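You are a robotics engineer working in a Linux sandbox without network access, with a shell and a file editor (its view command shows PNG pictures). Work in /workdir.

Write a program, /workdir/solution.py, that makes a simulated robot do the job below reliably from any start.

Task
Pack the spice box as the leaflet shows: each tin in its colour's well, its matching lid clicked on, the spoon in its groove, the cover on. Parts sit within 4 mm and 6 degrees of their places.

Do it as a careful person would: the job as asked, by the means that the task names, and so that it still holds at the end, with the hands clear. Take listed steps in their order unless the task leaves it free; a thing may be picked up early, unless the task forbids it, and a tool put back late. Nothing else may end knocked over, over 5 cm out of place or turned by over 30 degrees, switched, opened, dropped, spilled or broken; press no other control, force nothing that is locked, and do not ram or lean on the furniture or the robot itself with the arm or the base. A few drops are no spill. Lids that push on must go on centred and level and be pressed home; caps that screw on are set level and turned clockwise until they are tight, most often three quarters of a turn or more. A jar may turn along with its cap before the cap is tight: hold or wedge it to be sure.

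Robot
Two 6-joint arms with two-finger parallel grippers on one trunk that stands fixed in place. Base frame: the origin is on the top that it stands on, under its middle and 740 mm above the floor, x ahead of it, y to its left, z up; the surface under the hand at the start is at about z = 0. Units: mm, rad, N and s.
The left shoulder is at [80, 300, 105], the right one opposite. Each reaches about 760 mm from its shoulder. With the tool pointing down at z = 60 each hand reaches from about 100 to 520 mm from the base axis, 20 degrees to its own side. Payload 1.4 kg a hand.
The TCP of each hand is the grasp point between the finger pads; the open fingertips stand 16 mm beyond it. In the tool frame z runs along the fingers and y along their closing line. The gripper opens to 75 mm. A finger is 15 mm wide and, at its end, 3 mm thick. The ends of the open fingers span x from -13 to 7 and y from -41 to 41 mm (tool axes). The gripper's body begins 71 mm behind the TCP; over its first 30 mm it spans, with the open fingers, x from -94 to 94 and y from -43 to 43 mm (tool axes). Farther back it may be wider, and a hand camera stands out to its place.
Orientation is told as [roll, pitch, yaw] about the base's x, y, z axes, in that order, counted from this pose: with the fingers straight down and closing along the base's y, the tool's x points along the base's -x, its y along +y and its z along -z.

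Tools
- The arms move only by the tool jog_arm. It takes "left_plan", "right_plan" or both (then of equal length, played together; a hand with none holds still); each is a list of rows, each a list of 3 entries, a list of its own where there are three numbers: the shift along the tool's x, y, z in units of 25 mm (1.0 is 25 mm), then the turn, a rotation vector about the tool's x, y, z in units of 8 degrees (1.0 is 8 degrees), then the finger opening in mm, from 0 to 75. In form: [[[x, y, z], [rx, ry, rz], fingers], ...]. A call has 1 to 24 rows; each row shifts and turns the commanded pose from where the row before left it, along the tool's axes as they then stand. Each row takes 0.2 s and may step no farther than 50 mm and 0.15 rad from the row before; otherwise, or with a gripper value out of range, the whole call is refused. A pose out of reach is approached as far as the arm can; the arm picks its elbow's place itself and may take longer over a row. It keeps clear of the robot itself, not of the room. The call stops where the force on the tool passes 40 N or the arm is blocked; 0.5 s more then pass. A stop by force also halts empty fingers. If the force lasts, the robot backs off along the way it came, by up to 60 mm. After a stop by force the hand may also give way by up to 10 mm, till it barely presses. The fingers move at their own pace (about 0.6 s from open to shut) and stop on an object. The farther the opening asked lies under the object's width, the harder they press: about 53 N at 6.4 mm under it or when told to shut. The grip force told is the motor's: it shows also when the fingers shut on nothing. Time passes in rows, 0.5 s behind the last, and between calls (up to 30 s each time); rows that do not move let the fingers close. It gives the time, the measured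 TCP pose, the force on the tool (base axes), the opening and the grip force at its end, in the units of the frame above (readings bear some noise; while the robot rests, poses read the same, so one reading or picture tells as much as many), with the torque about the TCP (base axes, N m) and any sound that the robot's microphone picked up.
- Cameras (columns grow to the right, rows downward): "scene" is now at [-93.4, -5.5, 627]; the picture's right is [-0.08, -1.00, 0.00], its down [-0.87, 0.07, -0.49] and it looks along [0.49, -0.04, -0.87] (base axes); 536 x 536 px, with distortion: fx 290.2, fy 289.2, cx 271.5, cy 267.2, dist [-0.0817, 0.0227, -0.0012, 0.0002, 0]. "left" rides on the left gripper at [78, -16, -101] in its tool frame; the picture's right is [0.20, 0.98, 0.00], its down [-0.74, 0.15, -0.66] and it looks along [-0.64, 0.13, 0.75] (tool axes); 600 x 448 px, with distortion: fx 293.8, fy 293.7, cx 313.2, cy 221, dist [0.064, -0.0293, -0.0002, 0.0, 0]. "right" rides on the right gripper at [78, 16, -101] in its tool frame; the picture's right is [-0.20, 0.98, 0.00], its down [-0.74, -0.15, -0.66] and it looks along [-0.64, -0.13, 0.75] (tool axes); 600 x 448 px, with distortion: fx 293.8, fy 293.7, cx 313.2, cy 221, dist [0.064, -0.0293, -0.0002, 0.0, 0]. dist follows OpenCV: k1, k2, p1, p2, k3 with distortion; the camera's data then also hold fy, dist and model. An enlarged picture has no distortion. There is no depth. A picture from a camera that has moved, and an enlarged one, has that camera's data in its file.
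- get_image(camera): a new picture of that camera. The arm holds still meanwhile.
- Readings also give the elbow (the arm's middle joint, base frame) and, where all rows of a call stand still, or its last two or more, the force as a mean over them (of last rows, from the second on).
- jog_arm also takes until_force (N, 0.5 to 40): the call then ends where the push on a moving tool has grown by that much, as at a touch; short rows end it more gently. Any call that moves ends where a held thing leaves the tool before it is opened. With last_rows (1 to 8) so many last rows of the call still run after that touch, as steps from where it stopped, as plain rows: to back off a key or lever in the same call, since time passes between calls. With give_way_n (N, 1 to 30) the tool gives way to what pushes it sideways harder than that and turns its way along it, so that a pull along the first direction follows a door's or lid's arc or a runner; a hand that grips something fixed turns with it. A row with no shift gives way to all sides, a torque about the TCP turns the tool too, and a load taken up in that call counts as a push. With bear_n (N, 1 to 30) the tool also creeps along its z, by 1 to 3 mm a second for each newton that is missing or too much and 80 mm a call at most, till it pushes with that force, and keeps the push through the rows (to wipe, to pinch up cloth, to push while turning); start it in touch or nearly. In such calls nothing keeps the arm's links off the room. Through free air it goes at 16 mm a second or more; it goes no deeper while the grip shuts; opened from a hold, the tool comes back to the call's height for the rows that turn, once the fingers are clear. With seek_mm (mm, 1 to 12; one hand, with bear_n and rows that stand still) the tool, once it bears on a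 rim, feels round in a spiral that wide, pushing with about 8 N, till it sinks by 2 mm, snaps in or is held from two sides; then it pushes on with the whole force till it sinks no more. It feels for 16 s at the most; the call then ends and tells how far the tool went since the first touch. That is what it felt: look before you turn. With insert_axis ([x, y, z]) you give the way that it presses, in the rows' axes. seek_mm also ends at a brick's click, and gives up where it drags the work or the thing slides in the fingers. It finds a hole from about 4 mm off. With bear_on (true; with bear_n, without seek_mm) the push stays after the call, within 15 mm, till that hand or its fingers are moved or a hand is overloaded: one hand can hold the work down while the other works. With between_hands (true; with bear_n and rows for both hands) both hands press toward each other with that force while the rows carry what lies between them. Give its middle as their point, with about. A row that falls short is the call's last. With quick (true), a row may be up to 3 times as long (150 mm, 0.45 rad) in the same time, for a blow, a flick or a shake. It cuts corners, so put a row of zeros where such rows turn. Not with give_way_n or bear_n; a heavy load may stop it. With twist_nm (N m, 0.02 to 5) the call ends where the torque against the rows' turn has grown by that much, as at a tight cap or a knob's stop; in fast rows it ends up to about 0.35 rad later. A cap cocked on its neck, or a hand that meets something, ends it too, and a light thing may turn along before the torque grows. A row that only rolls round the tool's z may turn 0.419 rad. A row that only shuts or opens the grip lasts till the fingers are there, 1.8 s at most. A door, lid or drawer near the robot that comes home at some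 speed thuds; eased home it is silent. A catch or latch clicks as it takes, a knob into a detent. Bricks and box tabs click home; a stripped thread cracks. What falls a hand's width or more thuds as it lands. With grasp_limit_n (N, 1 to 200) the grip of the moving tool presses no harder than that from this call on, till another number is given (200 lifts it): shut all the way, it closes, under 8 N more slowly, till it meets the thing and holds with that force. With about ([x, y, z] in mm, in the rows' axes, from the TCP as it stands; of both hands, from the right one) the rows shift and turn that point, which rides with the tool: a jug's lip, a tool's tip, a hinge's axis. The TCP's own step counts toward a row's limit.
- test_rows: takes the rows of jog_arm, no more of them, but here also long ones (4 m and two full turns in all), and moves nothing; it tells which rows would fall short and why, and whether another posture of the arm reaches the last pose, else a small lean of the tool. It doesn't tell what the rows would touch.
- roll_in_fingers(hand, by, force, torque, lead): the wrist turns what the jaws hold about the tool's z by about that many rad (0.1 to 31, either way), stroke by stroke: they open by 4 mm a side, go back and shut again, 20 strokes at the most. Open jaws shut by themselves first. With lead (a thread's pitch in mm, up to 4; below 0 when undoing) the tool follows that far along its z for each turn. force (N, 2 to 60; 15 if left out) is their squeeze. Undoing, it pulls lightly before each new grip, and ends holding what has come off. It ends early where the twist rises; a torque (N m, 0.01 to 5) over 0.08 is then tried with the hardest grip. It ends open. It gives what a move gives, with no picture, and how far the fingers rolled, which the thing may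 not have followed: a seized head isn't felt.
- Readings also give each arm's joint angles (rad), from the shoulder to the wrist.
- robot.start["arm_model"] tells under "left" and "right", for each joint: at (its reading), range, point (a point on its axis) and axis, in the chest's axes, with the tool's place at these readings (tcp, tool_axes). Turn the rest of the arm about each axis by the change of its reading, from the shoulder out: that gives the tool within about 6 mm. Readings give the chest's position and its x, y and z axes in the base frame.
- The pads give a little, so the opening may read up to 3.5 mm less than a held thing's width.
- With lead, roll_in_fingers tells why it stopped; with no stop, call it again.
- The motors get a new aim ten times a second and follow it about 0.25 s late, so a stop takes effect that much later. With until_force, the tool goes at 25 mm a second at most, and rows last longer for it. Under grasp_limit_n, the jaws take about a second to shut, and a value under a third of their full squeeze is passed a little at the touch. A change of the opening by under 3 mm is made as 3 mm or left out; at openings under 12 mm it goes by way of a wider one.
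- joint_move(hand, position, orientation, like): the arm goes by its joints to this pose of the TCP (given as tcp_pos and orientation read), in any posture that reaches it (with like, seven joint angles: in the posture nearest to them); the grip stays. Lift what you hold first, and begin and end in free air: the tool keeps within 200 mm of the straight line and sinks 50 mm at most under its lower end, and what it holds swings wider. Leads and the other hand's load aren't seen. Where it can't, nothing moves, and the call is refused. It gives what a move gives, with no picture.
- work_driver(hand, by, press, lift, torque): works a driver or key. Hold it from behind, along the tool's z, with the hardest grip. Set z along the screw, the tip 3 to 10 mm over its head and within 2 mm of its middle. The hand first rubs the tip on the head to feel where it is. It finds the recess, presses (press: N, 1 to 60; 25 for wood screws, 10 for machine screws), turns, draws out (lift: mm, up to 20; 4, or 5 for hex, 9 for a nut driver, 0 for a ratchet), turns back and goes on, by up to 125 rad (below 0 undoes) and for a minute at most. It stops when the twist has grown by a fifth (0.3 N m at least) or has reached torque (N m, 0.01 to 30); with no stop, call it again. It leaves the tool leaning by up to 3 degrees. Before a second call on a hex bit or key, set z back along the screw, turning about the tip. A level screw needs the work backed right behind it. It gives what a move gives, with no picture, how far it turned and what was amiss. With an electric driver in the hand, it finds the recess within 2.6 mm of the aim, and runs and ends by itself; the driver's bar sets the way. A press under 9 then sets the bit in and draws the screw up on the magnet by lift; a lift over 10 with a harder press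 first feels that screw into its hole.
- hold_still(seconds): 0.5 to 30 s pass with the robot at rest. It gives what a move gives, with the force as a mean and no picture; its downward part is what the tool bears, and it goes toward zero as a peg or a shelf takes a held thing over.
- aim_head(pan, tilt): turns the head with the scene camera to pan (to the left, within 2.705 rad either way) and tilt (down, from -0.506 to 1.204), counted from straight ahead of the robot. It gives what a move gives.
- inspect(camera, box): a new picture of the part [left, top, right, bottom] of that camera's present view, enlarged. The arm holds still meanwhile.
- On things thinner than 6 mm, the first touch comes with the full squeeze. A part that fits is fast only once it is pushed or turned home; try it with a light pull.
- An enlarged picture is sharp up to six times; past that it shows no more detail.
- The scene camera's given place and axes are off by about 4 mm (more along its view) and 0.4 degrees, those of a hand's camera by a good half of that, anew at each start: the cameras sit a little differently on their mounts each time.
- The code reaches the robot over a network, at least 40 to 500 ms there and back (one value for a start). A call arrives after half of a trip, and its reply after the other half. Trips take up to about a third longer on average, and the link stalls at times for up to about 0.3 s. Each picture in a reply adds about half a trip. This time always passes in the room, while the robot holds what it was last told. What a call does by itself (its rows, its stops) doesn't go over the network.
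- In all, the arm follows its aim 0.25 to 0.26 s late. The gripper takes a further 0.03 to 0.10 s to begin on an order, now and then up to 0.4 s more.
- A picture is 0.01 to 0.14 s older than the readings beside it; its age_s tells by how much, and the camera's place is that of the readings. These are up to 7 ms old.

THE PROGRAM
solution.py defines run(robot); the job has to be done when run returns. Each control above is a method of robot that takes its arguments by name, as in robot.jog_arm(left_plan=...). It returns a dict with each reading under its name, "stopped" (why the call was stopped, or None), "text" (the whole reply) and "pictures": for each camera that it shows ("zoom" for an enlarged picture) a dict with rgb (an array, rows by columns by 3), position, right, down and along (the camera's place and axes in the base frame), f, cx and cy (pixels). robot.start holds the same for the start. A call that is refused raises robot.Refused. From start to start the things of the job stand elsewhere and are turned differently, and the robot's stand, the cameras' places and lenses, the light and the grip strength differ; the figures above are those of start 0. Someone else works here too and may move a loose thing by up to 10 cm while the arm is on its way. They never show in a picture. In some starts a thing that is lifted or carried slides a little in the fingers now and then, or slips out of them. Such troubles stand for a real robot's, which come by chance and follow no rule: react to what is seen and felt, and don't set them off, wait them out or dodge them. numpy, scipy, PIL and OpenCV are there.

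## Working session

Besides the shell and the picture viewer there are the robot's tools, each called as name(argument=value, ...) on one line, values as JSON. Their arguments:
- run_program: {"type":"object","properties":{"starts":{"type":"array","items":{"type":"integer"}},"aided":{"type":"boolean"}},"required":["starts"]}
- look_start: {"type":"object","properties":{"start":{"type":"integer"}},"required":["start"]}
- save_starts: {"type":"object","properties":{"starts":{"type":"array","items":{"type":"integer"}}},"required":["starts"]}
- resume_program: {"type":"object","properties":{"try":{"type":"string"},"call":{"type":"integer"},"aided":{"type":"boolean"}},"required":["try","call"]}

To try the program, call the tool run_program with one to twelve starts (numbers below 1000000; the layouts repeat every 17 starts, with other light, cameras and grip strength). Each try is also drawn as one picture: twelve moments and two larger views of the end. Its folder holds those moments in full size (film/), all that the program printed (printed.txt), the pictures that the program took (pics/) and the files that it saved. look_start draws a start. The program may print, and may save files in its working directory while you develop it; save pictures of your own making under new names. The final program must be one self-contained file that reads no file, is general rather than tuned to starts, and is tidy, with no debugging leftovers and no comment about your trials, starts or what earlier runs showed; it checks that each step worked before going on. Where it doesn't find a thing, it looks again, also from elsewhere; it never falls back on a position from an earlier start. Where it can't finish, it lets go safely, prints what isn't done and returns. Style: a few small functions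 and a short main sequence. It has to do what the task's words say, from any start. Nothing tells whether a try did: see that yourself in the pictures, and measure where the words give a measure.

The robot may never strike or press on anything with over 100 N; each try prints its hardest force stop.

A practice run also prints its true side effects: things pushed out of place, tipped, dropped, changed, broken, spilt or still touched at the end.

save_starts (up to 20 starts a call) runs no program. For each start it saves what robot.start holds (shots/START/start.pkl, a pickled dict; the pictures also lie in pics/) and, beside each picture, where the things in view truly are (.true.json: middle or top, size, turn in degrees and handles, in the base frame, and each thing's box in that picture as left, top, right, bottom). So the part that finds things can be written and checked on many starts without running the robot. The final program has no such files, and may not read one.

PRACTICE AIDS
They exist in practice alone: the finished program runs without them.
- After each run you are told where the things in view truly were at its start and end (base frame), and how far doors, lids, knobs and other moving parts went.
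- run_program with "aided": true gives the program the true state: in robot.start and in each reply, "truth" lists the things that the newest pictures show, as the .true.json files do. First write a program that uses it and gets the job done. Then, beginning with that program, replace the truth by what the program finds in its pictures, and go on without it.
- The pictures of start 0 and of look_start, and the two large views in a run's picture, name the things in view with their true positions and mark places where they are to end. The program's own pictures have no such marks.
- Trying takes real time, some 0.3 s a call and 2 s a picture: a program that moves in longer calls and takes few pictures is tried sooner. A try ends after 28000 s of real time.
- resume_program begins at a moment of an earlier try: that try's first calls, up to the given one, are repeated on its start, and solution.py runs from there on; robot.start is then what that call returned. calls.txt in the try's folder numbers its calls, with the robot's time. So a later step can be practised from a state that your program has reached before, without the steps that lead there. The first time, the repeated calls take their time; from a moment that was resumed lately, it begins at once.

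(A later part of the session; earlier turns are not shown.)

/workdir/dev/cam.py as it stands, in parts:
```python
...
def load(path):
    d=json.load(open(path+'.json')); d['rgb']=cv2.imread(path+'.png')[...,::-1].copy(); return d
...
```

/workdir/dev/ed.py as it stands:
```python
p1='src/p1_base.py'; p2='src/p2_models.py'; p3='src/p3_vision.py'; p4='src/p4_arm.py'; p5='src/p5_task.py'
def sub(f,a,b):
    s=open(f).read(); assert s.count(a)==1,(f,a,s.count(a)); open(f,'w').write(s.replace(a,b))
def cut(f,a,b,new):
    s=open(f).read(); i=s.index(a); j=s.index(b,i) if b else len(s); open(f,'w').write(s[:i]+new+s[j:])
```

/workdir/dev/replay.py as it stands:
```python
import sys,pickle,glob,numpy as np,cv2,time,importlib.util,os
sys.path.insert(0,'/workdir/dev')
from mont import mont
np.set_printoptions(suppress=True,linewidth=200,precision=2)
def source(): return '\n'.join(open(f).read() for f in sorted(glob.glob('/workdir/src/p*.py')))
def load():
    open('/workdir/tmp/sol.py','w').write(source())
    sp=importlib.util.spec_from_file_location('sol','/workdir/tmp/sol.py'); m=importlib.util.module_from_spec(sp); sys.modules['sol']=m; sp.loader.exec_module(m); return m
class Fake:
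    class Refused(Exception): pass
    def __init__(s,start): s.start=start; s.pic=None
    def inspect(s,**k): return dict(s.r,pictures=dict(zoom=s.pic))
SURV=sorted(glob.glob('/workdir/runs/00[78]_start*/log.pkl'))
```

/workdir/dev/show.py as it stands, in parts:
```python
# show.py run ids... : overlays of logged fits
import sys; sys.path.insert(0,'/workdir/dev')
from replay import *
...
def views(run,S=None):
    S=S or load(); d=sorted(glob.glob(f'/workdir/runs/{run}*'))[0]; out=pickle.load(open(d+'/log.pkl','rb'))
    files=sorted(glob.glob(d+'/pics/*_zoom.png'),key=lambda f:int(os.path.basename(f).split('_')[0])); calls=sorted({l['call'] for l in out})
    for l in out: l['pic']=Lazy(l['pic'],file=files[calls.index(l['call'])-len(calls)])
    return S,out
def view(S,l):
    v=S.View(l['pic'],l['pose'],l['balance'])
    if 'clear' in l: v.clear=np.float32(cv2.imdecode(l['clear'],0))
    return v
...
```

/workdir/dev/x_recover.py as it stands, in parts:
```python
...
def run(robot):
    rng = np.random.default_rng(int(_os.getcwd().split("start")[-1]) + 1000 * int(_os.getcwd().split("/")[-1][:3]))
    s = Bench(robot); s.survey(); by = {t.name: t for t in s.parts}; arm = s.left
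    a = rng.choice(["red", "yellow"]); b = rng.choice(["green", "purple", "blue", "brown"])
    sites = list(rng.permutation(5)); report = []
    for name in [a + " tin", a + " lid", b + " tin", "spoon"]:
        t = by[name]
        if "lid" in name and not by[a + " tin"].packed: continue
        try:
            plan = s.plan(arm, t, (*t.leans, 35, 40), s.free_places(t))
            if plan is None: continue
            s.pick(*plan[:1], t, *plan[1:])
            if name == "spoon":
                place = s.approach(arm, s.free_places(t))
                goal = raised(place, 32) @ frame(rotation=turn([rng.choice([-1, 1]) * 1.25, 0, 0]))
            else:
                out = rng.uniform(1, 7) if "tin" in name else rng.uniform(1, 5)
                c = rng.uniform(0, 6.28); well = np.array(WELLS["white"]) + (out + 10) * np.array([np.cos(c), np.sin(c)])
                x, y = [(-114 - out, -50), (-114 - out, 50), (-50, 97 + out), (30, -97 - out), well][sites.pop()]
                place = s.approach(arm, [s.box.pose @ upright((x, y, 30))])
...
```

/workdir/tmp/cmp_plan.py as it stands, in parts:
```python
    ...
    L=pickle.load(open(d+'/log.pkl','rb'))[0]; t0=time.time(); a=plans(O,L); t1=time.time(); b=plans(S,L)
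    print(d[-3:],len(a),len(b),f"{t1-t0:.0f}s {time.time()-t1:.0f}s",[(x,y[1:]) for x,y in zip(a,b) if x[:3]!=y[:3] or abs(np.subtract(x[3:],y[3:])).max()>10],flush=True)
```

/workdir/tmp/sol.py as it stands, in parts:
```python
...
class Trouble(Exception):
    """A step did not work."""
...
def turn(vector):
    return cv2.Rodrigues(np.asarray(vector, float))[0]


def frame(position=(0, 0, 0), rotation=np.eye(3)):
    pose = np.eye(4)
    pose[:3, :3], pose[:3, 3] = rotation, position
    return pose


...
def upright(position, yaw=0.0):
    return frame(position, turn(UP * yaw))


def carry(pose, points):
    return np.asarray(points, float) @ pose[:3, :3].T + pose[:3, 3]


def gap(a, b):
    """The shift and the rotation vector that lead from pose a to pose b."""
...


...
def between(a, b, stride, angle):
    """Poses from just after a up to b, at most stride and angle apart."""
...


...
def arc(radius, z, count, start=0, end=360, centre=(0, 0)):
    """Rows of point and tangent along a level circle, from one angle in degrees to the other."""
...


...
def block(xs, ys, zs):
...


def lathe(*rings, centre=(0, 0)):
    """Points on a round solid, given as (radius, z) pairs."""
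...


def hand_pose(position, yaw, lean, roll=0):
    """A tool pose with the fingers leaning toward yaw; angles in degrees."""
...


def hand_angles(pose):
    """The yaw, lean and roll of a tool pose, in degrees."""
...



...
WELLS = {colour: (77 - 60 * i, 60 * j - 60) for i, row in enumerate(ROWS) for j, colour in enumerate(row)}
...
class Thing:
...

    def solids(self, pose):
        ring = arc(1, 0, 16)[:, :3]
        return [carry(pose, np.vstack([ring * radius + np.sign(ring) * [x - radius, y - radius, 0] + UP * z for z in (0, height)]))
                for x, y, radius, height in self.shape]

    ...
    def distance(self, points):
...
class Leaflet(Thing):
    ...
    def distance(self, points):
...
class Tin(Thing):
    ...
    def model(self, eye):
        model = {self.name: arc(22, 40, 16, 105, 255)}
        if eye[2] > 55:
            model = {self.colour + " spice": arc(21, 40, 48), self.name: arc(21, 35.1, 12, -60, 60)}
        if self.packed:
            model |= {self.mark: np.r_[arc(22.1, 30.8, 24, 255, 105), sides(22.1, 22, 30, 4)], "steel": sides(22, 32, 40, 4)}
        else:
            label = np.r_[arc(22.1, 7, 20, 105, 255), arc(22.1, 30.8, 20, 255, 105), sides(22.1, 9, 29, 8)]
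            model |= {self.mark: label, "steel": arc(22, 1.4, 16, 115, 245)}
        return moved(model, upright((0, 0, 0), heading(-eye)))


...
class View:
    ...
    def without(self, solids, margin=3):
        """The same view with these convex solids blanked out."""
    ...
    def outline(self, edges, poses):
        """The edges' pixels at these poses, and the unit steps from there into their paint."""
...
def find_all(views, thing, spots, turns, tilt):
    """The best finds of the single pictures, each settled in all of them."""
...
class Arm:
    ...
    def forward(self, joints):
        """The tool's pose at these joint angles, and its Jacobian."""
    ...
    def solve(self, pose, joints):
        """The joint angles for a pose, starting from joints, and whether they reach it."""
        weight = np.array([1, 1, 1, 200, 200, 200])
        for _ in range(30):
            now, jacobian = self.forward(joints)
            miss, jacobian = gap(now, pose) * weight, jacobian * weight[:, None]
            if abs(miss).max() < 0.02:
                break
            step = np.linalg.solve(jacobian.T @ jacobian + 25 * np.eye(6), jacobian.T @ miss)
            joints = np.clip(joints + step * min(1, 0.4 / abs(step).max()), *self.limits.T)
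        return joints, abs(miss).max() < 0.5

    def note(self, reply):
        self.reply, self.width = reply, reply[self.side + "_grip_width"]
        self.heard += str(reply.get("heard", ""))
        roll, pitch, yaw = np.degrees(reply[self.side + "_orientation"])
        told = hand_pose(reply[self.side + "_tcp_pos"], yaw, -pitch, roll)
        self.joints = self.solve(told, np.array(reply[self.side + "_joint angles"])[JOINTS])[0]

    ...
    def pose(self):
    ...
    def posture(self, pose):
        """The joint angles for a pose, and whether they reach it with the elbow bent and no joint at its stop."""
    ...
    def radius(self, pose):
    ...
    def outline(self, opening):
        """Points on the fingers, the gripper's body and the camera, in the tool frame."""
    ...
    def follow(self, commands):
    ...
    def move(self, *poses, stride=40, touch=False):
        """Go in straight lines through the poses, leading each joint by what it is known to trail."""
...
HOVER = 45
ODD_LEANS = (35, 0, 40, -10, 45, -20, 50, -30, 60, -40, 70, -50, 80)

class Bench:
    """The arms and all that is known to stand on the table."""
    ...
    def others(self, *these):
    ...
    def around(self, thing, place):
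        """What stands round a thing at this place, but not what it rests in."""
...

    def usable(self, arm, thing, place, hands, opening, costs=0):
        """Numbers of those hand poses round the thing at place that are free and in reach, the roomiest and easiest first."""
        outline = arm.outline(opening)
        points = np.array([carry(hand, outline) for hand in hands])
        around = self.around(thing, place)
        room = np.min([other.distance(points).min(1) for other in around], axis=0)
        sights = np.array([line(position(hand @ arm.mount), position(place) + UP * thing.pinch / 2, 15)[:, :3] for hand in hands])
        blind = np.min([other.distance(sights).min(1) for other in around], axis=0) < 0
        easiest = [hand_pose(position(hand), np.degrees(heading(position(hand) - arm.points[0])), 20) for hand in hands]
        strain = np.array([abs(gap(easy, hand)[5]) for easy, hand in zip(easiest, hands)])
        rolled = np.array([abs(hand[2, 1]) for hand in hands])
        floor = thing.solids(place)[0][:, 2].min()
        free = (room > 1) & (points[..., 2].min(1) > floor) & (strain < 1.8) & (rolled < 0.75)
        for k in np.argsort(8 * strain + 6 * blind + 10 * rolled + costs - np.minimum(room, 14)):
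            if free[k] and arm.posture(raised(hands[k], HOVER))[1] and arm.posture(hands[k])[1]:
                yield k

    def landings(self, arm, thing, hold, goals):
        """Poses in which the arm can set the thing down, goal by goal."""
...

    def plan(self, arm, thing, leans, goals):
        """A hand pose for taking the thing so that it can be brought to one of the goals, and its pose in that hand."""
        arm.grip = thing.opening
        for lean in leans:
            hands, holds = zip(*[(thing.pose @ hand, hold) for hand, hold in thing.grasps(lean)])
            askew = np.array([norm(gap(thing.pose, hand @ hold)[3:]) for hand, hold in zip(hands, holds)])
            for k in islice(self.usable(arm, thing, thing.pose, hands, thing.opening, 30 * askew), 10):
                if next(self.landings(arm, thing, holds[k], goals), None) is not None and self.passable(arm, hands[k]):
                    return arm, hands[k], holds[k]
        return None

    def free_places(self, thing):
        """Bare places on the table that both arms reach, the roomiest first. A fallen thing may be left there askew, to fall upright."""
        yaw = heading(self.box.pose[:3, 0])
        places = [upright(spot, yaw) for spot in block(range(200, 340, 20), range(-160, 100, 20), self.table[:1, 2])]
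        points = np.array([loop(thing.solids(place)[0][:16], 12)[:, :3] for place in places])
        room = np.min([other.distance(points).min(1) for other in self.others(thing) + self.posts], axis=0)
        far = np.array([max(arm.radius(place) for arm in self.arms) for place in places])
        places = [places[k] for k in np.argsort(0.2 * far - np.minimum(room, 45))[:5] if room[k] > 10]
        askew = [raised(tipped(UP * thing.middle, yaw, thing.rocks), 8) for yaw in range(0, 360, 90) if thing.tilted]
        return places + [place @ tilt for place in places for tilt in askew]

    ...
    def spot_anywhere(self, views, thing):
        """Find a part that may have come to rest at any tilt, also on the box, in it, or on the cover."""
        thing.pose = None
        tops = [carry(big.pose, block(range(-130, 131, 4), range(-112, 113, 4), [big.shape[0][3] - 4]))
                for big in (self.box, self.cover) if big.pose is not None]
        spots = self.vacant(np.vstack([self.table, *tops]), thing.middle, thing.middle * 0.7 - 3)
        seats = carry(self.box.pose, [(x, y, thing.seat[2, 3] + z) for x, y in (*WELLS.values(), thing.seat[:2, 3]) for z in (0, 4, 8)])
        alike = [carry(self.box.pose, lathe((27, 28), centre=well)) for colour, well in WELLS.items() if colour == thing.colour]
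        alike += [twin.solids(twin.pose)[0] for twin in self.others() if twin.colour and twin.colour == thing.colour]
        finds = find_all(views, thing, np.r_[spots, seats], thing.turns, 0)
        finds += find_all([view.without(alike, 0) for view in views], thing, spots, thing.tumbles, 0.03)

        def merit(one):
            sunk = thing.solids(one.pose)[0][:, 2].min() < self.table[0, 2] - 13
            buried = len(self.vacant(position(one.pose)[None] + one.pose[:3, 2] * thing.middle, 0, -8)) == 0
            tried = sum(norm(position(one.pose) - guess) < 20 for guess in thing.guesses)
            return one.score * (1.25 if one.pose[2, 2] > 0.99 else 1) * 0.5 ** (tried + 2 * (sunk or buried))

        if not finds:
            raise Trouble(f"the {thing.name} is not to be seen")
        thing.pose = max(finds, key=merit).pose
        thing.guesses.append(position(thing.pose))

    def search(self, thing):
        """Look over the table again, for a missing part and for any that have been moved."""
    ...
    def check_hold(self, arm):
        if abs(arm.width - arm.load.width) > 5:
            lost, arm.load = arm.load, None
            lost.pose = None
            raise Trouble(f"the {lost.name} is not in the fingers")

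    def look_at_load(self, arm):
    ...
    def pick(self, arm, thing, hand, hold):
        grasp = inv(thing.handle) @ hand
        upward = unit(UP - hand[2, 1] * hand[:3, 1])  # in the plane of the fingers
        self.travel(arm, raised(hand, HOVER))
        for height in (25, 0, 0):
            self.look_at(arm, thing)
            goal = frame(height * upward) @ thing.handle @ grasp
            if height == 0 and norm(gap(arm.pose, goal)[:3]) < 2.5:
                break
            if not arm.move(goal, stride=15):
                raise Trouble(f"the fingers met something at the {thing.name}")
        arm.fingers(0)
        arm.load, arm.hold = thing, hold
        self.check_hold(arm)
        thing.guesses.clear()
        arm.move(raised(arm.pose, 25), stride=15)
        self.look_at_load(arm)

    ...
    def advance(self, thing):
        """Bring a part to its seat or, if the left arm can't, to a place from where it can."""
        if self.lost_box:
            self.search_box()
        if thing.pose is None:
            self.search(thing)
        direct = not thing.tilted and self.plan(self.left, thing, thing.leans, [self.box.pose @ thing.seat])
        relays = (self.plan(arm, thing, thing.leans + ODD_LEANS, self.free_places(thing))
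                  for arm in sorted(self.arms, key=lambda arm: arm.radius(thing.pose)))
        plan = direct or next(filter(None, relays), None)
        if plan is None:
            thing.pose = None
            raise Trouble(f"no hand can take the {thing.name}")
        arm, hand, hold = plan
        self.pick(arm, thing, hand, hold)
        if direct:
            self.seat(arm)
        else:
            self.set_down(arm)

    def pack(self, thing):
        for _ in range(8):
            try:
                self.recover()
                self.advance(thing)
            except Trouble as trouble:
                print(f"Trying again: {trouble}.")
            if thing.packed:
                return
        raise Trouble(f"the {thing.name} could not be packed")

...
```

View /workdir/tmp/a.png

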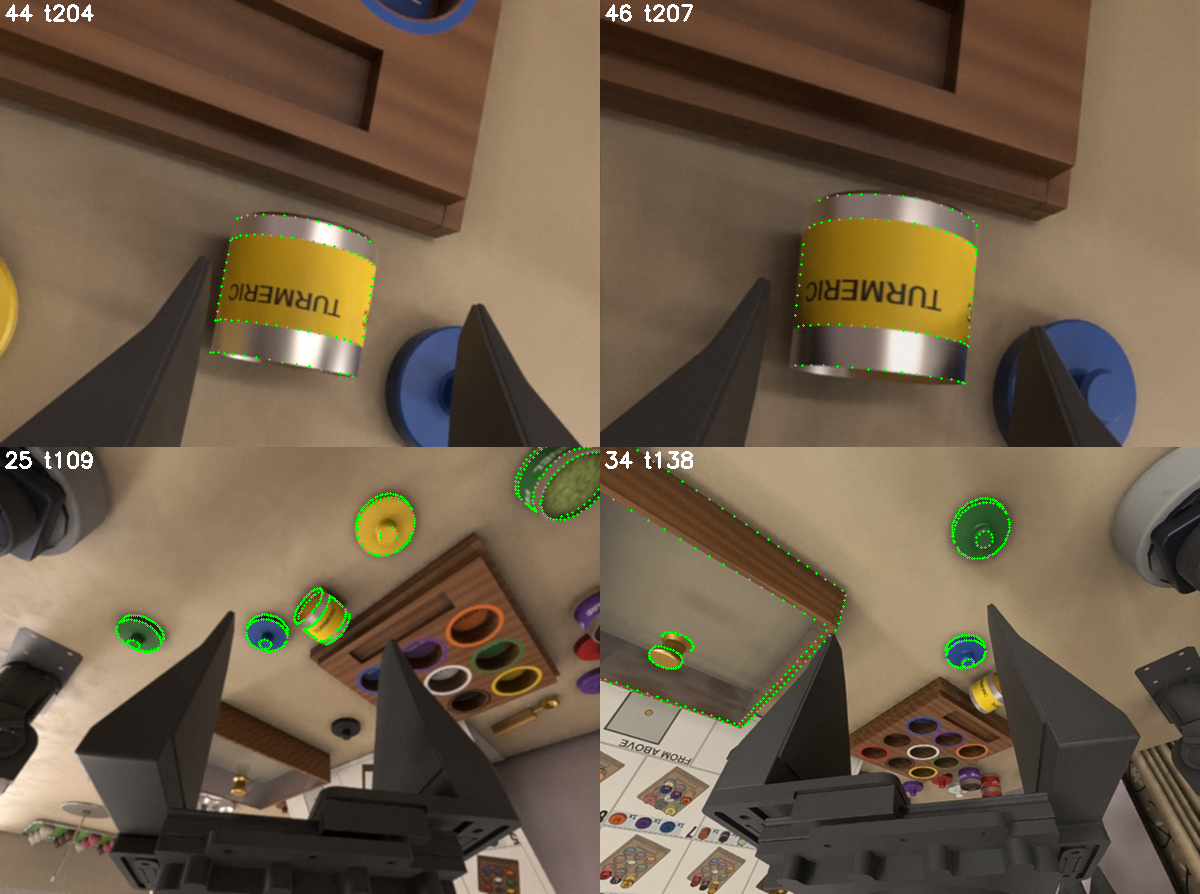

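```bash
cd /workdir && python - <<'E'
import re,glob,numpy as np
e=[]
for f in glob.glob('runs/02[1346]_*/out.txt'):
    for l in open(f):
        m=re.search(r'move . pick .*? err \[(.*?)\].* w ([\d.]+)',l)
        if m and float(m[2])>30 and abs(float(m[2])-42.5)>2: e.append((np.linalg.norm([float(x) for x in m[1].split()]),f[5:17],l[:7]))
e.sort(); print(len(e),np.percentile([x[0] for x in e],[50,90,99]).round(1),[(round(a,1),b,c) for a,b,c in e[-9:]])
E
python - <<'E'
import sys; sys.path.insert(0,'/workdir/dev')
from ed import *
sub(p2,'''        if eye[2] > 55:
            model = {self.colour + " spice": arc(21, 40, 48), self.name: arc(21, 35.1, 12, -60, 60)}
''','''        if eye[2] > 55:
            model = {self.colour + " spice": arc(21, 40, 48), self.name: arc(21, 35.1, 12, -60, 60)}
        if eye[2] < -15:  # no spice may show in its bottom
            model[self.colour + " spice"] = arc(20.5, 0, 32)
''')
sub(p5,"ODD_LEANS = (35, 0, 40, -10, 45, -20, 50, -30, 60, -40, 70, -50, 80)","ODD_LEANS = (35, 0, 40, -10, 45, -20, 50, -30, -40, 60, -50, 70, -60, -70, 78)  # for things that stand far, near or fallen")
sub(p5,"for yaw in range(0, 360, 90) if thing.tilted]","for yaw in range(0, 360, 30) if thing.tilted]")
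sub(p5,"[place @ tilt for place in places for tilt in askew]","[place @ tilt for place in places[:2] for tilt in askew]")
cut(p5,"        alike = [carry(self.box.pose, lathe","\n        def merit",'''        twins = [other.solids(other.pose)[0] for other in self.others() if thing.colour and other.colour == thing.colour and not other.packed]
        rings = [carry(self.box.pose, lathe((27, 28), centre=well)) for colour, well in WELLS.items() if colour == thing.colour]
        finds = find_all([view.without(twins, 0) for view in views], thing, np.r_[spots, seats], thing.turns, 0)
        finds += find_all([view.without(twins + rings, 0) for view in views], thing, spots, thing.tumbles, 0.03)
''')
sub(p5,"def usable(self, arm, thing, place, hands, opening, costs=0):","def usable(self, arm, thing, place, hands, opening, costs=0, margin=1):")
sub(p5,"free = (room > 1) &","free = (room > margin) &")
sub(p5,"def plan(self, arm, thing, leans, goals):","def plan(self, arm, thing, leans, goals, margin):")
sub(p5,"thing.opening, 30 * askew), 10)","thing.opening, 30 * askew, margin), 10)")
sub(p5,"                    return arm, hands[k], holds[k]\n        return None\n",'''                    return hands[k], holds[k]
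        return None

    def choose(self, thing):
        """How to take a thing, with room to spare if possible: the arm, the plan, and what is to follow."""
        options = [] if thing.tilted else [(self.left, thing.leans, [self.box.pose @ thing.seat], self.seat)]
        places = self.free_places(thing)
        options += [(arm, thing.leans + ODD_LEANS, places, self.set_down) for arm in sorted(self.arms, key=lambda arm: arm.radius(thing.pose))]
        for margin, (arm, leans, goals, sequel) in product((6, 1), options):
            plan = self.plan(arm, thing, leans, goals, margin)
            if plan:
                return arm, plan, sequel
        thing.pose = None
        raise Trouble(f"no hand can take the {thing.name}")
''')
cut(p5,"        direct = not thing.tilted and","\n    def pack(",'''        arm, plan, sequel = self.choose(thing)
        self.pick(arm, thing, *plan)
        sequel(arm)
''')
sub(p5,"            if not arm.move(goal, stride=15):\n","            if not arm.move(goal, stride=15) or gap(goal, arm.pose)[2] > 8:\n")
sub(p4,'''            step = np.linalg.solve(jacobian.T @ jacobian + 25''','''            jacobian *= np.clip(joints + np.sign(miss @ jacobian), *self.limits.T) != joints  # not those at their stops
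            step = np.linalg.solve(jacobian.T @ jacobian + 25''')
sub('dev/x_recover.py','''s.plan(arm, t, (*t.leans, 35, 40), s.free_places(t))''','''s.plan(arm, t, (*t.leans, 35, 40), s.free_places(t), 1)''')
sub('dev/x_recover.py','s.pick(*plan[:1], t, *plan[1:])','s.pick(arm, t, *plan)')
E
cat > tmp/cmp2.py <<'E'
# dry planning with choose(): number of moves, small rooms
import sys,re; sys.path.insert(0,'/workdir/dev')
from show import *
S=load(); M=S
st=pickle.load(open('/workdir/shots/0/start.pkl','rb'))
class R:
    start=st
    def test_rows(s,**k): return dict(text='')
def bench(L):
    B=M.Bench(R()); B.box.pose=L['box']; B.table=M.block(range(30,740,4),range(-520,520,4),[B.box.pose[2,3]]); B.clear_for=lambda a:None; B.passable=lambda a,h:True
    B.leaflet.pose=M.upright((548,80,0))
    for a,o,m in zip(B.arms,L['offsets'],L['mounts']): a.offsets,a.mount=o,m
    for t in B.parts: t.pose=L['found'][t.name]
    return B
if __name__=='__main__':
  for d in sorted(glob.glob('/workdir/runs/'+sys.argv[1])):
    B=bench(pickle.load(open(d+'/log.pkl','rb'))[0]); out=[]; n=0; t0=time.time()
    for t in B.parts:
        if t.pose is None: continue
        for k in range(4):
            try: arm,(hand,hold),seq=B.choose(t)
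            except S.Trouble: out.append(t.name+' NOPLAN'); break
            n+=1; room=min(o.distance(S.carry(hand,arm.outline(t.opening))).min() for o in B.around(t,t.pose)); direct=seq==B.seat
            if room<8 or k>1 or (not direct and arm is B.left and t.name not in('orange lid','purple lid')): out.append(f"{t.name} {arm.side[0]}{'D' if direct else 'R'}{k} room {room:.0f} lean {S.hand_angles(hand)[1]:.0f}")
            t.pose=next(B.landings(arm,t,hold,[B.box.pose@t.seat] if direct else B.free_places(t)))
            if direct: break
    print(d[-3:],n,f"{time.time()-t0:.0f}s",'; '.join(out),flush=True)
  a=B.left; P=S.hand_pose((240,-60,45),0,35); q=a.posture(P)[0]
  for r in (-72,-50,50,72):
    j=q
    for p in S.between(P,S.frame(P[:3,3])@S.frame(rotation=S.turn([np.radians(r),0,0]))@S.frame(rotation=P[:3,:3]),40,.13): j,ok=a.solve(p,j)
    print(r,ok,S.gap(p,a.forward(j)[0]),j)
E
python tmp/cmp2.py '02[14]_*'
```

```text
1113 [ 1.6  4.1 10.1] [(np.float64(12.1), '023_start111', ' 806.3 '), (np.float64(12.1), '026_start101', ' 206.8 '), (np.float64(12.3), '026_start102', ' 200.7 '), (np.float64(12.6), '026_start101', ' 407.9 '), (np.float64(12.8), '026_start102', ' 201.7 '), (np.float64(12.8), '021_start110', ' 311.1 '), (np.float64(15.8), '026_start101', ' 409.1 '), (np.float64(16.1), '026_start100', ' 690.2 '), (np.float64(28.0), '021_start107', ' 698.7 ')]
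101 26 9s 
102 26 10s 
104 26 13s 
106 26 16s black tin rR0 room 6 lean 19
107 26 14s brown lid rR0 room 7 lean 19
108 27 20s 
109 26 16s blue tin lR0 room 11 lean -8
110 27 13s orange tin rR0 room 6 lean 11
114 26 17s white tin rR0 room 7 lean 19
115 25 15s 
116 26 15s black tin rR0 room 7 lean 19
117 26 20s 
118 26 14s 
119 26 15s 
120 27 18s black tin rR0 room 6 lean 15; brown lid rR0 room 6 lean 24
121 26 16s 
-72 True [-0.  0. -0. -0. -0.  0.] [ 1.04  0.31  2.8  -1.28  1.67  1.41]
-50 True [-0.01  0.01 -0.02  0.    0.   -0.  ] [ 1.1   0.02  2.58 -0.46  1.8   1.27]
50 False [  6.9   20.68 -14.44  -0.17   0.01  -0.16] [1.32 0.9  1.09 1.54 2.4  1.1 ]
72 False [ 18.11  36.68 -21.99  -0.28   0.09  -0.33] [1.34 0.96 1.15 1.54 2.55 0.92]
```

```bash
cd /workdir && python - <<'E'
import re,glob,numpy as np
for f in sorted(glob.glob('runs/02[1346]_*/out.txt')):
    what=''
    for l in open(f):
        if '  pick ' in l: what=l.split('pick')[1].strip()
        m=re.search(r'move . pick (\[.*?\]) err \[(.*?)\].*(F .*\]) w ([\d.]+)',l)
        if m and float(m[4])>30 and abs(float(m[4])-42.5)>2:
            e=np.array([float(x) for x in m[2].split()])
            if np.linalg.norm(e)>8: print(f[5:8],f[14:17],l[:7],re.sub(r'\[.*\]','',what),m[1],e,m[3])
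E
```

```text
021 101  367.2  right brown lid  yaw 0 lean 29 roll -1 [ 601.1 -415.6   43.3] [-2.9 -1.8 -7.6] F [3.1, -0.3, 0.1]
021 101  618.6  left orange lid  yaw 4 lean 45 roll -1 [677.1 289.   41.8] [-2.3 -0.6 -8.6] F [0.0, -0.2, -0.1]
021 102  164.8  left yellow tin  yaw -7 lean 19 roll -1 [358.8 251.8  37. ] [6.7 0.3 4.9] F [-1.0, 0.4, 0.1]
021 102  677.5  left orange lid  yaw -8 lean 40 roll -1 [663.6 224.2  42.9] [-2.6  0.4 -8.1] F [2.7, 0.3, 0.1]
021 102  723.9  left spoon  yaw -89 lean 35 roll 10 [594.3 149.6  39.3] [ -4.4   0.1 -10.2] F [3.4, 0.0, 0.3]
021 104  657.4  right orange tin  yaw 50 lean 19 roll -0 [ 158.2 -355.9   68.5] [ 2.1 -1.3  8.4] F [-0.3, -0.5, -0.2]
021 104  803.5  left orange lid  yaw 4 lean 30 roll 0 [610.3 352.4  24.6] [2.  0.8 8. ] F [0.0, -0.1, 0.5]
021 107  698.7  right orange tin  yaw 17 lean 19 roll 1 [ 163.2 -360.4   46.2] [ 0.7  0.3 28. ] F [-0.4, -1.0, 0.0]
021 108  799.8  left orange lid  yaw -2 lean 45 roll -0 [683.2 309.4  47.9] [-2.8 -0.  -7.5] F [0.5, 0.9, -0.6]
021 109  716.3  left purple lid  yaw -1 lean 30 roll 0 [622.1 266.2  48.4] [ -1.1  -0.6 -10.1] F [3.1, -0.3, 0.7]
021 110  311.1  left yellow lid  yaw -34 lean 21 roll 0 [199.9 172.2  27.8] [-2.9  3.8 11.9] F [-1.0, -1.0, 0.4]
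023 111  780.2  left purple lid  yaw -6 lean 30 roll -0 [610.7 258.2  44.2] [-1.6 -2.8 -9. ] F [1.8, 0.2, 0.2]
023 111  806.3  left orange lid  yaw 3 lean 30 roll -0 [612.8 338.8  44. ] [ -1.8  -0.6 -11.9] F [1.5, 0.6, 0.7]
024 118  638.0  left orange lid  yaw -5 lean 45 roll 0 [676.7 288.9  43.6] [-2.9 -0.4 -7.6] F [1.6, 0.4, 0.0]
024 119  652.3  left purple lid  yaw 1 lean 19 roll -0 [588.9 289.7  43.2] [-3.3  4.2 -6.2] F [2.2, -0.6, 0.8]
024 120  719.9  left spoon  yaw -69 lean 36 roll -3 [569.5 182.1  49.1] [-2.2 -0.5 -8.4] F [-2.8, 0.2, -1.1]
024 121  721.8  left purple lid  yaw -33 lean 41 roll 0 [647.3 151.5  23.4] [1.  1.6 8.6] F [1.1, 0.5, 0.6]
026 100  570.9  left spoon  yaw -62 lean 36 roll -1 [599.5 187.3  49.1] [-0.7 -2.1 -8.2] F [2.3, 0.9, -0.2]
026 100  690.2  left spoon  yaw -28 lean 39 roll 2 [ 261.  -201.7   49.6] [ 3.  -1.2 15.8] F [-0.1, -0.7, 4.2]
026 101  206.8  left yellow tin  yaw -165 lean -40 roll 21 [225.5  61.9  27.7] [-2.3  0.7 11.9] F [-9.2, 5.6, 26.1]
026 101  207.9  left yellow tin  yaw -165 lean -40 roll 21 [226.3  62.9  25.8] [-2.6 -0.2 11.7] F [-11.7, 4.2, 27.0]
026 101  407.9  left yellow tin  yaw -167 lean -42 roll 22 [225.9  62.5  28.6] [-1.7  1.8 12.4] F [-10.0, 6.7, 27.7]
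026 101  409.1  left yellow tin  yaw -167 lean -42 roll 22 [227.2  63.9  24.6] [-3.3 -0.2 15.5] F [-14.4, 6.3, 33.1]
026 102  200.7  left yellow tin  yaw 79 lean -47 roll -9 [350.  276.4  22.4] [ 1.8  3.1 11.8] F [-1.2, 2.0, 8.5]
026 102  201.7  left yellow tin  yaw 79 lean -47 roll -9 [350.  276.3  21.6] [ 2.3  3.4 12.1] F [-0.6, 4.5, 8.6]
```

```bash
cd /workdir && awk '$1>692 && $1<703' runs/021_start107/out.txt | cut -c1-190; echo; awk '$1>308 && $1<313' runs/021_start110/out.txt | cut -c1-190; grep -n "^ *40[0-9]\b" runs/021_start107/calls.txt | head -3 | cut -c1-200
```

```text
 694.8 #459       move r travel [ 162.5 -363.9   86.7] err [ 1.3 -0.   2.8] [-0.4 -0.2 -0.1] F [0.5, 1.1, 0.0] w 64.40
 694.8 #460       fit look_at orange tin v146 0.98/130 sc0.51 d [0.5 3.5 4.4] [ 0.7 -0.1  0.6] at [ 166.1 -359.     3.8]
 696.9 #461       move r pick [ 163.  -360.8   71.1] err [0.9 0.6 3.1] [-0.2 -0.3  0.5] F [1.4, -0.9, 0.4] w 64.40
 696.9 #462       fit look_at orange tin v147 0.98/130 sc0.50 d [0.2 0.4 0. ] [ 0.   0.1 -0.3] at [ 166.3 -358.6    3.8]
 698.7 #463    > jog_arm {} {'right hand out of reach, approached as far as the arm can': "row 1 (row 1: the arm would meet the robot's body; short by 13.0 mm and 0.035 rad)"}
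 698.7 #463       move r pick [ 163.2 -360.4   46.2] err [ 0.7  0.3 28. ] [-0.2 -0.3  0.8] F [-0.4, -1.0, 0.0] w 64.40
 698.7 #463 TROUBLE the fingers met something at the orange tin
 698.7 #463 == advance orange tin [ 166.3 -358.6    3.8]
 698.7 #464    > test_rows right hand would fall short: row 4, 5, 6, 7 (row 4: the arm would meet the robot's body; short by 26.0 mm and 0.0 rad; another posture of the arm reac
 698.7 #465    > test_rows right hand would fall short: row 2, 3, 4, 5, 6, 7, 8, 9, 10 (row 2: the arm would meet the robot's body; short by 6.0 mm and 0.122 rad; another postur
 698.7 #466    > test_rows right hand would fall short: row 4, 5, 6, 7, 8, 9, 10, 11, 12, 13, 14, 15, 16, 17, 18, 19, 20, 21 (row 4: the arm would meet the robot's body; short b
 698.7 #467    > test_rows right hand would fall short: row 4, 5, 6, 7, 8, 9, 10, 11, 12, 13, 14, 15, 16, 17, 18, 19, 20 (row 4: the arm would meet the robot's body; short by 4.
 698.7 #468    > test_rows right hand would fall short: row 4, 5, 6, 7, 8, 9, 10, 11, 12, 13, 14, 15, 16, 17, 18, 19, 20, 21, 22, 23 (row 4: the arm would meet the robot's body;
 698.7 #469    > test_rows right hand would fall short: row 5, 6, 7, 8 (row 5: the arm would meet the robot's body; short by 40.0 mm and 0.0 rad; another posture of the arm reac
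 698.7 #470    > test_rows right hand would fall short: row 4, 5, 6, 7, 8, 9, 10, 11, 12, 13, 14, 15, 16, 17, 18, 19, 20, 21, 22, 23, 24 (row 4: the arm would meet the robot's b
 698.7 #471    > test_rows right hand would fall short: row 2, 3, 4, 5, 6, 7, 8, 9, 10, 11, 12 (row 2: the arm would meet the robot's body; short by 3.0 mm and 0.105 rad; anothe
 698.7 #472    > test_rows right hand would fall short: row 2, 3, 4, 5, 6, 7, 8, 9, 10, 11, 12, 13, 14, 15, 16, 17, 18, 19, 20, 21, 22, 23, 24 (row 2: the arm would meet the rob
 698.7 #473    > test_rows right hand would fall short: row 2, 3, 4, 5, 6, 7, 8, 9, 10, 11, 12, 13 (row 2: the arm would meet the robot's body; short by 3.0 mm and 0.122 rad; an
 698.7 #474    > test_rows right hand would fall short: row 4, 5, 6, 7, 8, 9, 10, 11, 12, 13, 14, 15, 16, 17, 18, 19, 20 (row 4: the arm would meet the robot's body; short by 3.
 698.7 #475    > test_rows right hand would fall short: row 5, 6 (row 5: the arm would meet the robot's body; short by 10.0 mm and 0.0 rad; another posture of the arm reaches th
 698.7 #476    > test_rows right hand would fall short: row 4, 5, 6, 7, 8, 9, 10, 11, 12, 13, 14, 15, 16, 17, 18, 19 (row 4: the arm would meet the robot's body; short by 3.0 mm
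 698.7 #477    > test_rows right hand would fall short: row 4, 5, 6, 7, 8, 9, 10, 11, 12, 13, 14, 15, 16, 17, 18, 19, 20, 21 (row 4: the arm would meet the robot's body; short b
 698.7 #478    > test_rows right hand would fall short: row 5, 6, 7 (row 5: the arm would meet the robot's body; short by 26.0 mm and 0.0 rad; another posture of the arm reaches
 698.7 #479    > test_rows right hand would fall short: row 4, 5, 6, 7, 8, 9, 10, 11, 12, 13, 14, 15, 16, 17, 18, 19, 20, 21, 22, 23 (row 4: the arm would meet the robot's body;
 698.7 #480    > test_rows right hand would fall short: row 6, 7, 8 (row 6: the arm would meet the robot's body; short by 31.0 mm and 0.0 rad; another posture of the arm reaches
 698.7 #481    > test_rows right hand would fall short: row 4, 5, 6, 7, 8, 9, 10, 11, 12, 13, 14, 15, 16, 17, 18, 19, 20, 21, 22, 23, 24 (row 4: the arm would meet the robot's b
 698.7 #482    > test_rows right hand would fall short: row 2, 3, 4, 5, 6, 7, 8, 9, 10, 11, 12 (row 2: the arm would meet the robot's body; short by 3.0 mm and 0.105 rad; anothe
 698.7 #483    > test_rows right hand would fall short: row 2, 3, 4, 5, 6, 7, 8, 9, 10, 11, 12, 13, 14, 15, 16, 17, 18, 19, 20, 21, 22, 23, 24 (row 2: the arm would meet the rob
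 698.7 #484    > test_rows right hand would fall short: row 4, 5, 6, 7, 8, 9, 10, 11, 12, 13, 14, 15, 16, 17, 18, 19, 20, 21, 22, 23, 24 (row 4: the arm would meet the robot's b
 698.7 #485    > test_rows right hand would fall short: row 2, 3, 4, 5, 6, 7, 8, 9, 10 (row 2: the arm would meet the robot's body; short by 5.0 mm and 0.122 rad; another postur
 698.7 #486    > test_rows right hand would fall short: row 2, 3, 4, 5, 6, 7, 8, 9, 10, 11, 12 (row 2: the arm would meet the robot's body; short by 4.0 mm and 0.105 rad; anothe
 698.7 #487    > test_rows right hand would fall short: row 2, 3, 4, 5, 6, 7, 8, 9, 10, 11, 12, 13, 14, 15, 16, 17, 18, 19, 20, 21, 22, 23, 24 (row 2: the arm would meet the rob
 698.7 #488    > test_rows right hand would fall short: row 4, 5, 6, 7, 8, 9, 10, 11, 12, 13, 14, 15, 16, 17, 18, 19, 20, 21, 22, 23 (row 4: the arm would meet the robot's body;
 698.7 #489    > test_rows right hand would fall short: row 2, 3, 4, 5, 6, 7, 8, 9, 10, 11, 12, 13 (row 2: the arm would meet the robot's body; short by 4.0 mm and 0.122 rad; an
 698.7 #490    > test_rows right hand would fall short: row 4, 5, 6, 7, 8 (row 4: the arm would meet the robot's body; short by 41.0 mm and 0.0 rad; another posture of the arm r
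 698.7 #491    > test_rows right hand would fall short: row 1, 2, 3, 4, 5, 6, 7, 8, 9, 10, 11, 12, 13, 14, 15, 16, 17, 18, 19, 20, 21, 22, 23, 24 (row 1: the arm would meet the 
 698.7 #492    > test_rows right hand would fall short: row 2, 3, 4, 5, 6, 7, 8, 9 (row 2: the arm would meet the robot's body; short by 8.0 mm and 0.087 rad; another posture of
 698.7 #493    > test_rows right hand would fall short: row 4, 5, 6, 7, 8, 9, 10, 11, 12, 13, 14, 15, 16, 17, 18, 19, 20, 21 (row 4: the arm would meet the robot's body; short b
 698.7 #494    > test_rows right hand would fall short: row 4, 5, 6, 7, 8, 9, 10, 11, 12, 13, 14, 15, 16, 17, 18, 19 (row 4: the arm would meet the robot's body; short by 2.0 mm
 698.7 #495    > test_rows right hand would fall short: row 4, 5, 6, 7, 8, 9, 10, 11, 12, 13, 14, 15, 16, 17, 18, 19, 20 (row 4: the arm would meet the robot's body; short by 3.
 698.7 #496    > test_rows right hand would fall short: row 6, 7 (row 6: the arm would meet the robot's body; short by 3.0 mm and 0.0 rad; another posture of the arm reaches the
 698.7 #497    > test_rows right hand would fall short: row 4, 5, 6, 7, 8, 9, 10, 11, 12, 13, 14, 15, 16, 17, 18, 19, 20, 21 (row 4: the arm would meet the robot's body; short b
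 698.7 #498    > test_rows right hand would fall short: row 6, 7 (row 6: the arm would meet the robot's body; short by 9.0 mm and 0.0 rad; another posture of the arm reaches the
 698.7 #499    > test_rows right hand would fall short: row 4, 5, 6, 7, 8, 9, 10, 11, 12, 13, 14, 15, 16, 17, 18, 19, 20, 21, 22, 23 (row 4: the arm would meet the robot's body;
 698.7 #500    > test_rows right hand would fall short: row 8, 9 (row 8: the arm would meet the robot's body; short by 11.0 mm and 0.0 rad; another posture of the arm reaches th
 698.7 #501    > test_rows right hand would fall short: row 4, 5, 6, 7, 8, 9, 10, 11, 12, 13, 14, 15, 16, 17, 18, 19, 20, 21, 22, 23, 24 (row 4: the arm would meet the robot's b
 698.7 #502    > test_rows right hand would fall short: row 2, 3, 4, 5, 9, 10 (row 2: the arm would meet the robot's body; short by 3.0 mm and 0.105 rad; another posture of the 
 698.7 #503    > test_rows right hand would fall short: row 2, 3, 4, 5, 6, 7, 8, 9, 10, 11, 12, 13, 14, 15, 16, 17, 18, 19, 20, 21, 22, 23, 24 (row 2: the arm would meet the rob
 698.7 #504    > test_rows right hand would fall short: row 4, 5, 6, 7, 8, 9, 10, 11, 12, 13, 14, 15, 16, 17, 18, 19, 20, 21, 22, 23, 24 (row 4: the arm would meet the robot's b
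 698.7 #505    > test_rows right hand would fall short: row 2, 3, 4, 5, 6, 7, 8, 9, 10, 11, 12 (row 2: the arm would meet the robot's body; short by 4.0 mm and 0.122 rad; anothe
 698.7 #506    > test_rows right hand would fall short: row 2, 3, 4, 5, 6, 7, 8, 9, 10, 11 (row 2: the arm would meet the robot's body; short by 4.0 mm and 0.105 rad; another po
 698.7 #507    > test_rows right hand would fall short: row 2, 3, 4, 5, 6, 7, 8, 9, 10, 11, 12, 13, 14, 15, 16, 17, 18, 19, 20, 21, 22, 23, 24 (row 2: the arm would meet the rob
 698.7 #508    > test_rows right hand would fall short: row 2, 3, 4, 5, 6, 7, 8, 9, 10, 11, 12, 13 (row 2: the arm would meet the robot's body; short by 4.0 mm and 0.122 rad; an
 698.7 #509    > test_rows right hand would fall short: row 4, 5, 6, 7, 8, 9, 10, 11, 12, 13, 14, 15, 16, 17, 18, 19, 20, 21, 22, 23 (row 4: the arm would meet the robot's body;
 698.7 #510    > test_rows right hand would fall short: row 1, 2, 3, 4, 5, 6, 7, 8, 9, 10, 11, 12, 13, 14, 15, 16, 17, 18, 19, 20, 21, 22, 23, 24 (row 1: the arm would meet the 
 698.7 #511    > test_rows right hand would fall short: row 2, 3, 4, 5, 6, 7, 8, 9 (row 2: the arm would meet the robot's body; short by 8.0 mm and 0.122 rad; another posture of
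 698.7 #512    > test_rows right hand would fall short: row 2, 3, 4, 5, 6, 7, 8, 9 (row 2: the arm would meet the robot's body; short by 8.0 mm and 0.087 rad; another posture of
 698.7 #513    > test_rows right hand would fall short: row 4, 5, 6, 7, 8, 9, 10, 11, 12, 13, 14, 15, 16, 17, 18, 19, 20, 21 (row 4: the arm would meet the robot's body; short b
 698.7 #514    > test_rows right hand would fall short: row 4, 5, 6, 7, 8, 9, 10, 11, 12, 13, 14, 15, 16, 17, 18, 19 (row 4: the arm would meet the robot's body; short by 2.0 mm
 698.7 #515    > test_rows right hand would fall short: row 4, 5, 6, 7, 8, 9, 10, 11, 12, 13, 14, 15, 16, 17, 18, 19, 20 (row 4: the arm would meet the robot's body; short by 2.
 698.7 #516   pick right orange tin [ 166.4 -359.6   46.8] yaw 18 lean 4 roll 1

 309.4 #205       move l pick [200.2 171.8  52.5] err [-2.2  3.1 -2.8] [ 0.7  0.6 -0.1] F [0.3, -1.0, 0.2] w 40.30
 309.4 #206       fit look_at yellow lid v68 0.94/96 sc0.65 d [-0.4  0.2  0.3] [-0.1  0.  -2.4] at [203.4 169.2  -1.4]
 311.1 #207    > jog_arm {} {'left hand out of reach, approached as far as the arm can': "row 1 (row 1: the arm would meet the robot's body; short by 3.0 mm and 0.0 rad)"}
 311.1 #207       move l pick [199.9 172.2  27.8] err [-2.9  3.8 11.9] [0.6 0.8 1.1] F [-1.0, -1.0, 0.4] w 40.30
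 311.1 #207 TROUBLE the fingers met something at the yellow lid
 311.1 #207 == advance yellow lid [203.4 169.2  -1.4]
 311.1 #208    > test_rows left hand would fall short: row 5 (row 5: the arm would meet the robot's body; short by 5.0 mm and 0.0 rad; another posture of the arm reaches the las
 311.1 #209    > test_rows left hand would fall short: row 6 (row 6: the arm would meet the robot's body; short by 8.0 mm and 0.0 rad; another posture of the arm reaches the las
 311.1 #210   pick left yellow lid [199.7 171.5  27.8] yaw -29 lean 20 roll -1
400:400 608.9 s inspect
401:401 611.1 s jog_arm
402:402 613.0 s jog_arm
```

```bash
cd /workdir && python - <<'E'
import re,glob,numpy as np
F=[float(m[1]) for f in glob.glob('runs/02[1346]_*/out.txt') for l in open(f) for m in [re.search(r'move . pick .*F \[.*, .*, (.*)\] w',l)] if m]
print(len(F),sorted(F)[-10:])
import sys; sys.path.insert(0,'/workdir/dev')
from ed import *
sub(p5,'''            if not arm.move(goal, stride=15) or gap(goal, arm.pose)[2] > 8:
                raise Trouble(f"the fingers met something at the {thing.name}")
''','''            if not arm.move(goal, stride=15):
                raise Trouble(f"the arm was stopped at the {thing.name}")
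            if arm.force[2] > 18:
                thing.lose("has something in its way")
''')
sub(p5,'''        thing.pose = None
        raise Trouble(f"no hand can take the {thing.name}")
''','''        return thing.lose("is out of both hands' reach")
''')
sub(p5,'''            lost.pose = None
            raise Trouble(f"the {lost.name} is not in the fingers")
''','''            lost.lose("is not in the fingers")
''')
sub(p2,"    def solids(self, pose):",'''    def lose(self, why):
        """End the present attempt; the next one begins with a look over the table."""
        self.pose = None
        raise Trouble(f"the {self.name} {why}")

    def solids(self, pose):''')
sub(p4,'''        self.reply, self.width = reply, reply[self.side + "_grip_width"]
''','''        self.reply, self.width, self.force = reply, reply[self.side + "_grip_width"], reply[self.side + "_wrist_force"]
''')
E
cat > tmp/tb3.py <<'E'
# replay spot_anywhere + choose on logged searches: python tmp/tb3.py RUN:NAME:FIRSTVIEW ...
import sys; sys.path.insert(0,'/workdir/tmp')
from cmp2 import *
cv2.setNumThreads(1)
for a in sys.argv[1:]:
    run,name,first=a.split(':'); name=name.replace('-',' '); _,L=views(run,S); B=bench(L[0]); t={p.name:p for p in B.parts}[name]
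    vs=[view(S,L[i]) for i in range(int(first),int(first)+19)]; t0=time.time(); B.spot_anywhere(vs,t); t1=time.time()
    s=f"{a} mid {S.carry(t.pose,S.UP*t.middle).round()} axis {t.pose[:3,2].round(1)} {t1-t0:.0f}s"
    try:
        arm,(hand,hold),seq=B.choose(t); room=min(o.distance(S.carry(hand,arm.outline(t.opening))).min() for o in B.around(t,t.pose)); land=next(B.landings(arm,t,hold,B.free_places(t)))
        s+=f" {arm.side} {S.hand_angles(hand).round()} room {room:.0f} -> {S.hand_angles(land@np.linalg.inv(hold)).round()} tilt {np.degrees(np.arccos(land[2,2])):.0f}"
    except S.Trouble as e: s+=' NOPLAN'
    print(s,f"{time.time()-t1:.0f}s",flush=True)
E
export OMP_NUM_THREADS=1 OPENBLAS_NUM_THREADS=1
python tmp/tb3.py 026_start101:yellow-tin:{25,47,88} 026_start100:brown-tin:96 026_start100:yellow-tin:25 026_start102:yellow-tin:25 > tmp/o1 2>&1 & sleep 3; python tmp/tb3.py 026_start102:green-tin:{97,137} 026_start104:red-tin:{25,63} 026_start102:spoon:223 > tmp/o2 2>&1; wait; cat tmp/o1 tmp/o2
```

```text
1642 [6.9, 8.1, 8.5, 8.6, 10.6, 11.0, 26.1, 27.0, 27.7, 33.1]
026_start101:yellow-tin:25 mid [243.  64.  23.] axis [-1. -0. -0.] 14s left [-165.  -40.   21.] room 18 -> [-71.  50.  -0.] tilt 0 1s
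026_start101:yellow-tin:47 mid [244.  64.  22.] axis [-1. -0. -0.] 16s left [-166.  -40.   22.] room 18 -> [-71.  50.  -0.] tilt 0 1s
026_start101:yellow-tin:88 mid [245.  61.  23.] axis [-1.   0.  -0.1] 16s left [ 11.  52. -15.] room 16 -> [-161.  -40.    0.] tilt 0 2s
026_start100:brown-tin:96 mid [115. 535.  17.] axis [1.  0.3 0. ] 25s left [ 20. -45.   5.] room 167 -> [-65.  45.   0.] tilt 0 1s
026_start100:yellow-tin:25 mid [401.  92.  39.] axis [0.4 0.7 0.6] 16s left [ 59. -35.  -4.] room 10 -> [-65.  20.   0.] tilt 0 0s
026_start102:yellow-tin:25 mid [350. 263.  15.] axis [-0.   1.   0.1] 13s left [ 89. -45.  -1.] room 7 -> [-67.  40.  -0.] tilt 0 1s
026_start102:green-tin:97 mid [413. -71.  15.] axis [-0. -1. -0.] 5s right [85. 22.  7.] room 9 -> [-48. -48. -24.] tilt 25 3s
026_start102:green-tin:137 mid [412. -70.  19.] axis [-0.1 -1.   0.1] 6s right [83. 22.  5.] room 15 -> [108. -39. -20.] tilt 25 2s
026_start104:red-tin:25 mid [401. 233.  19.] axis [-0.1  1.   0. ] 14s NOPLAN 5s
026_start104:red-tin:63 mid [401. 233.  17.] axis [-0.1  1.  -0. ] 15s NOPLAN 5s
026_start102:spoon:223 mid [ 252. -176.   -6.] axis [-0.1 -0.   1. ] 48s left [-5. 40.  1.] room 6 -> [-7. 35. -0.] tilt 0 0s
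```

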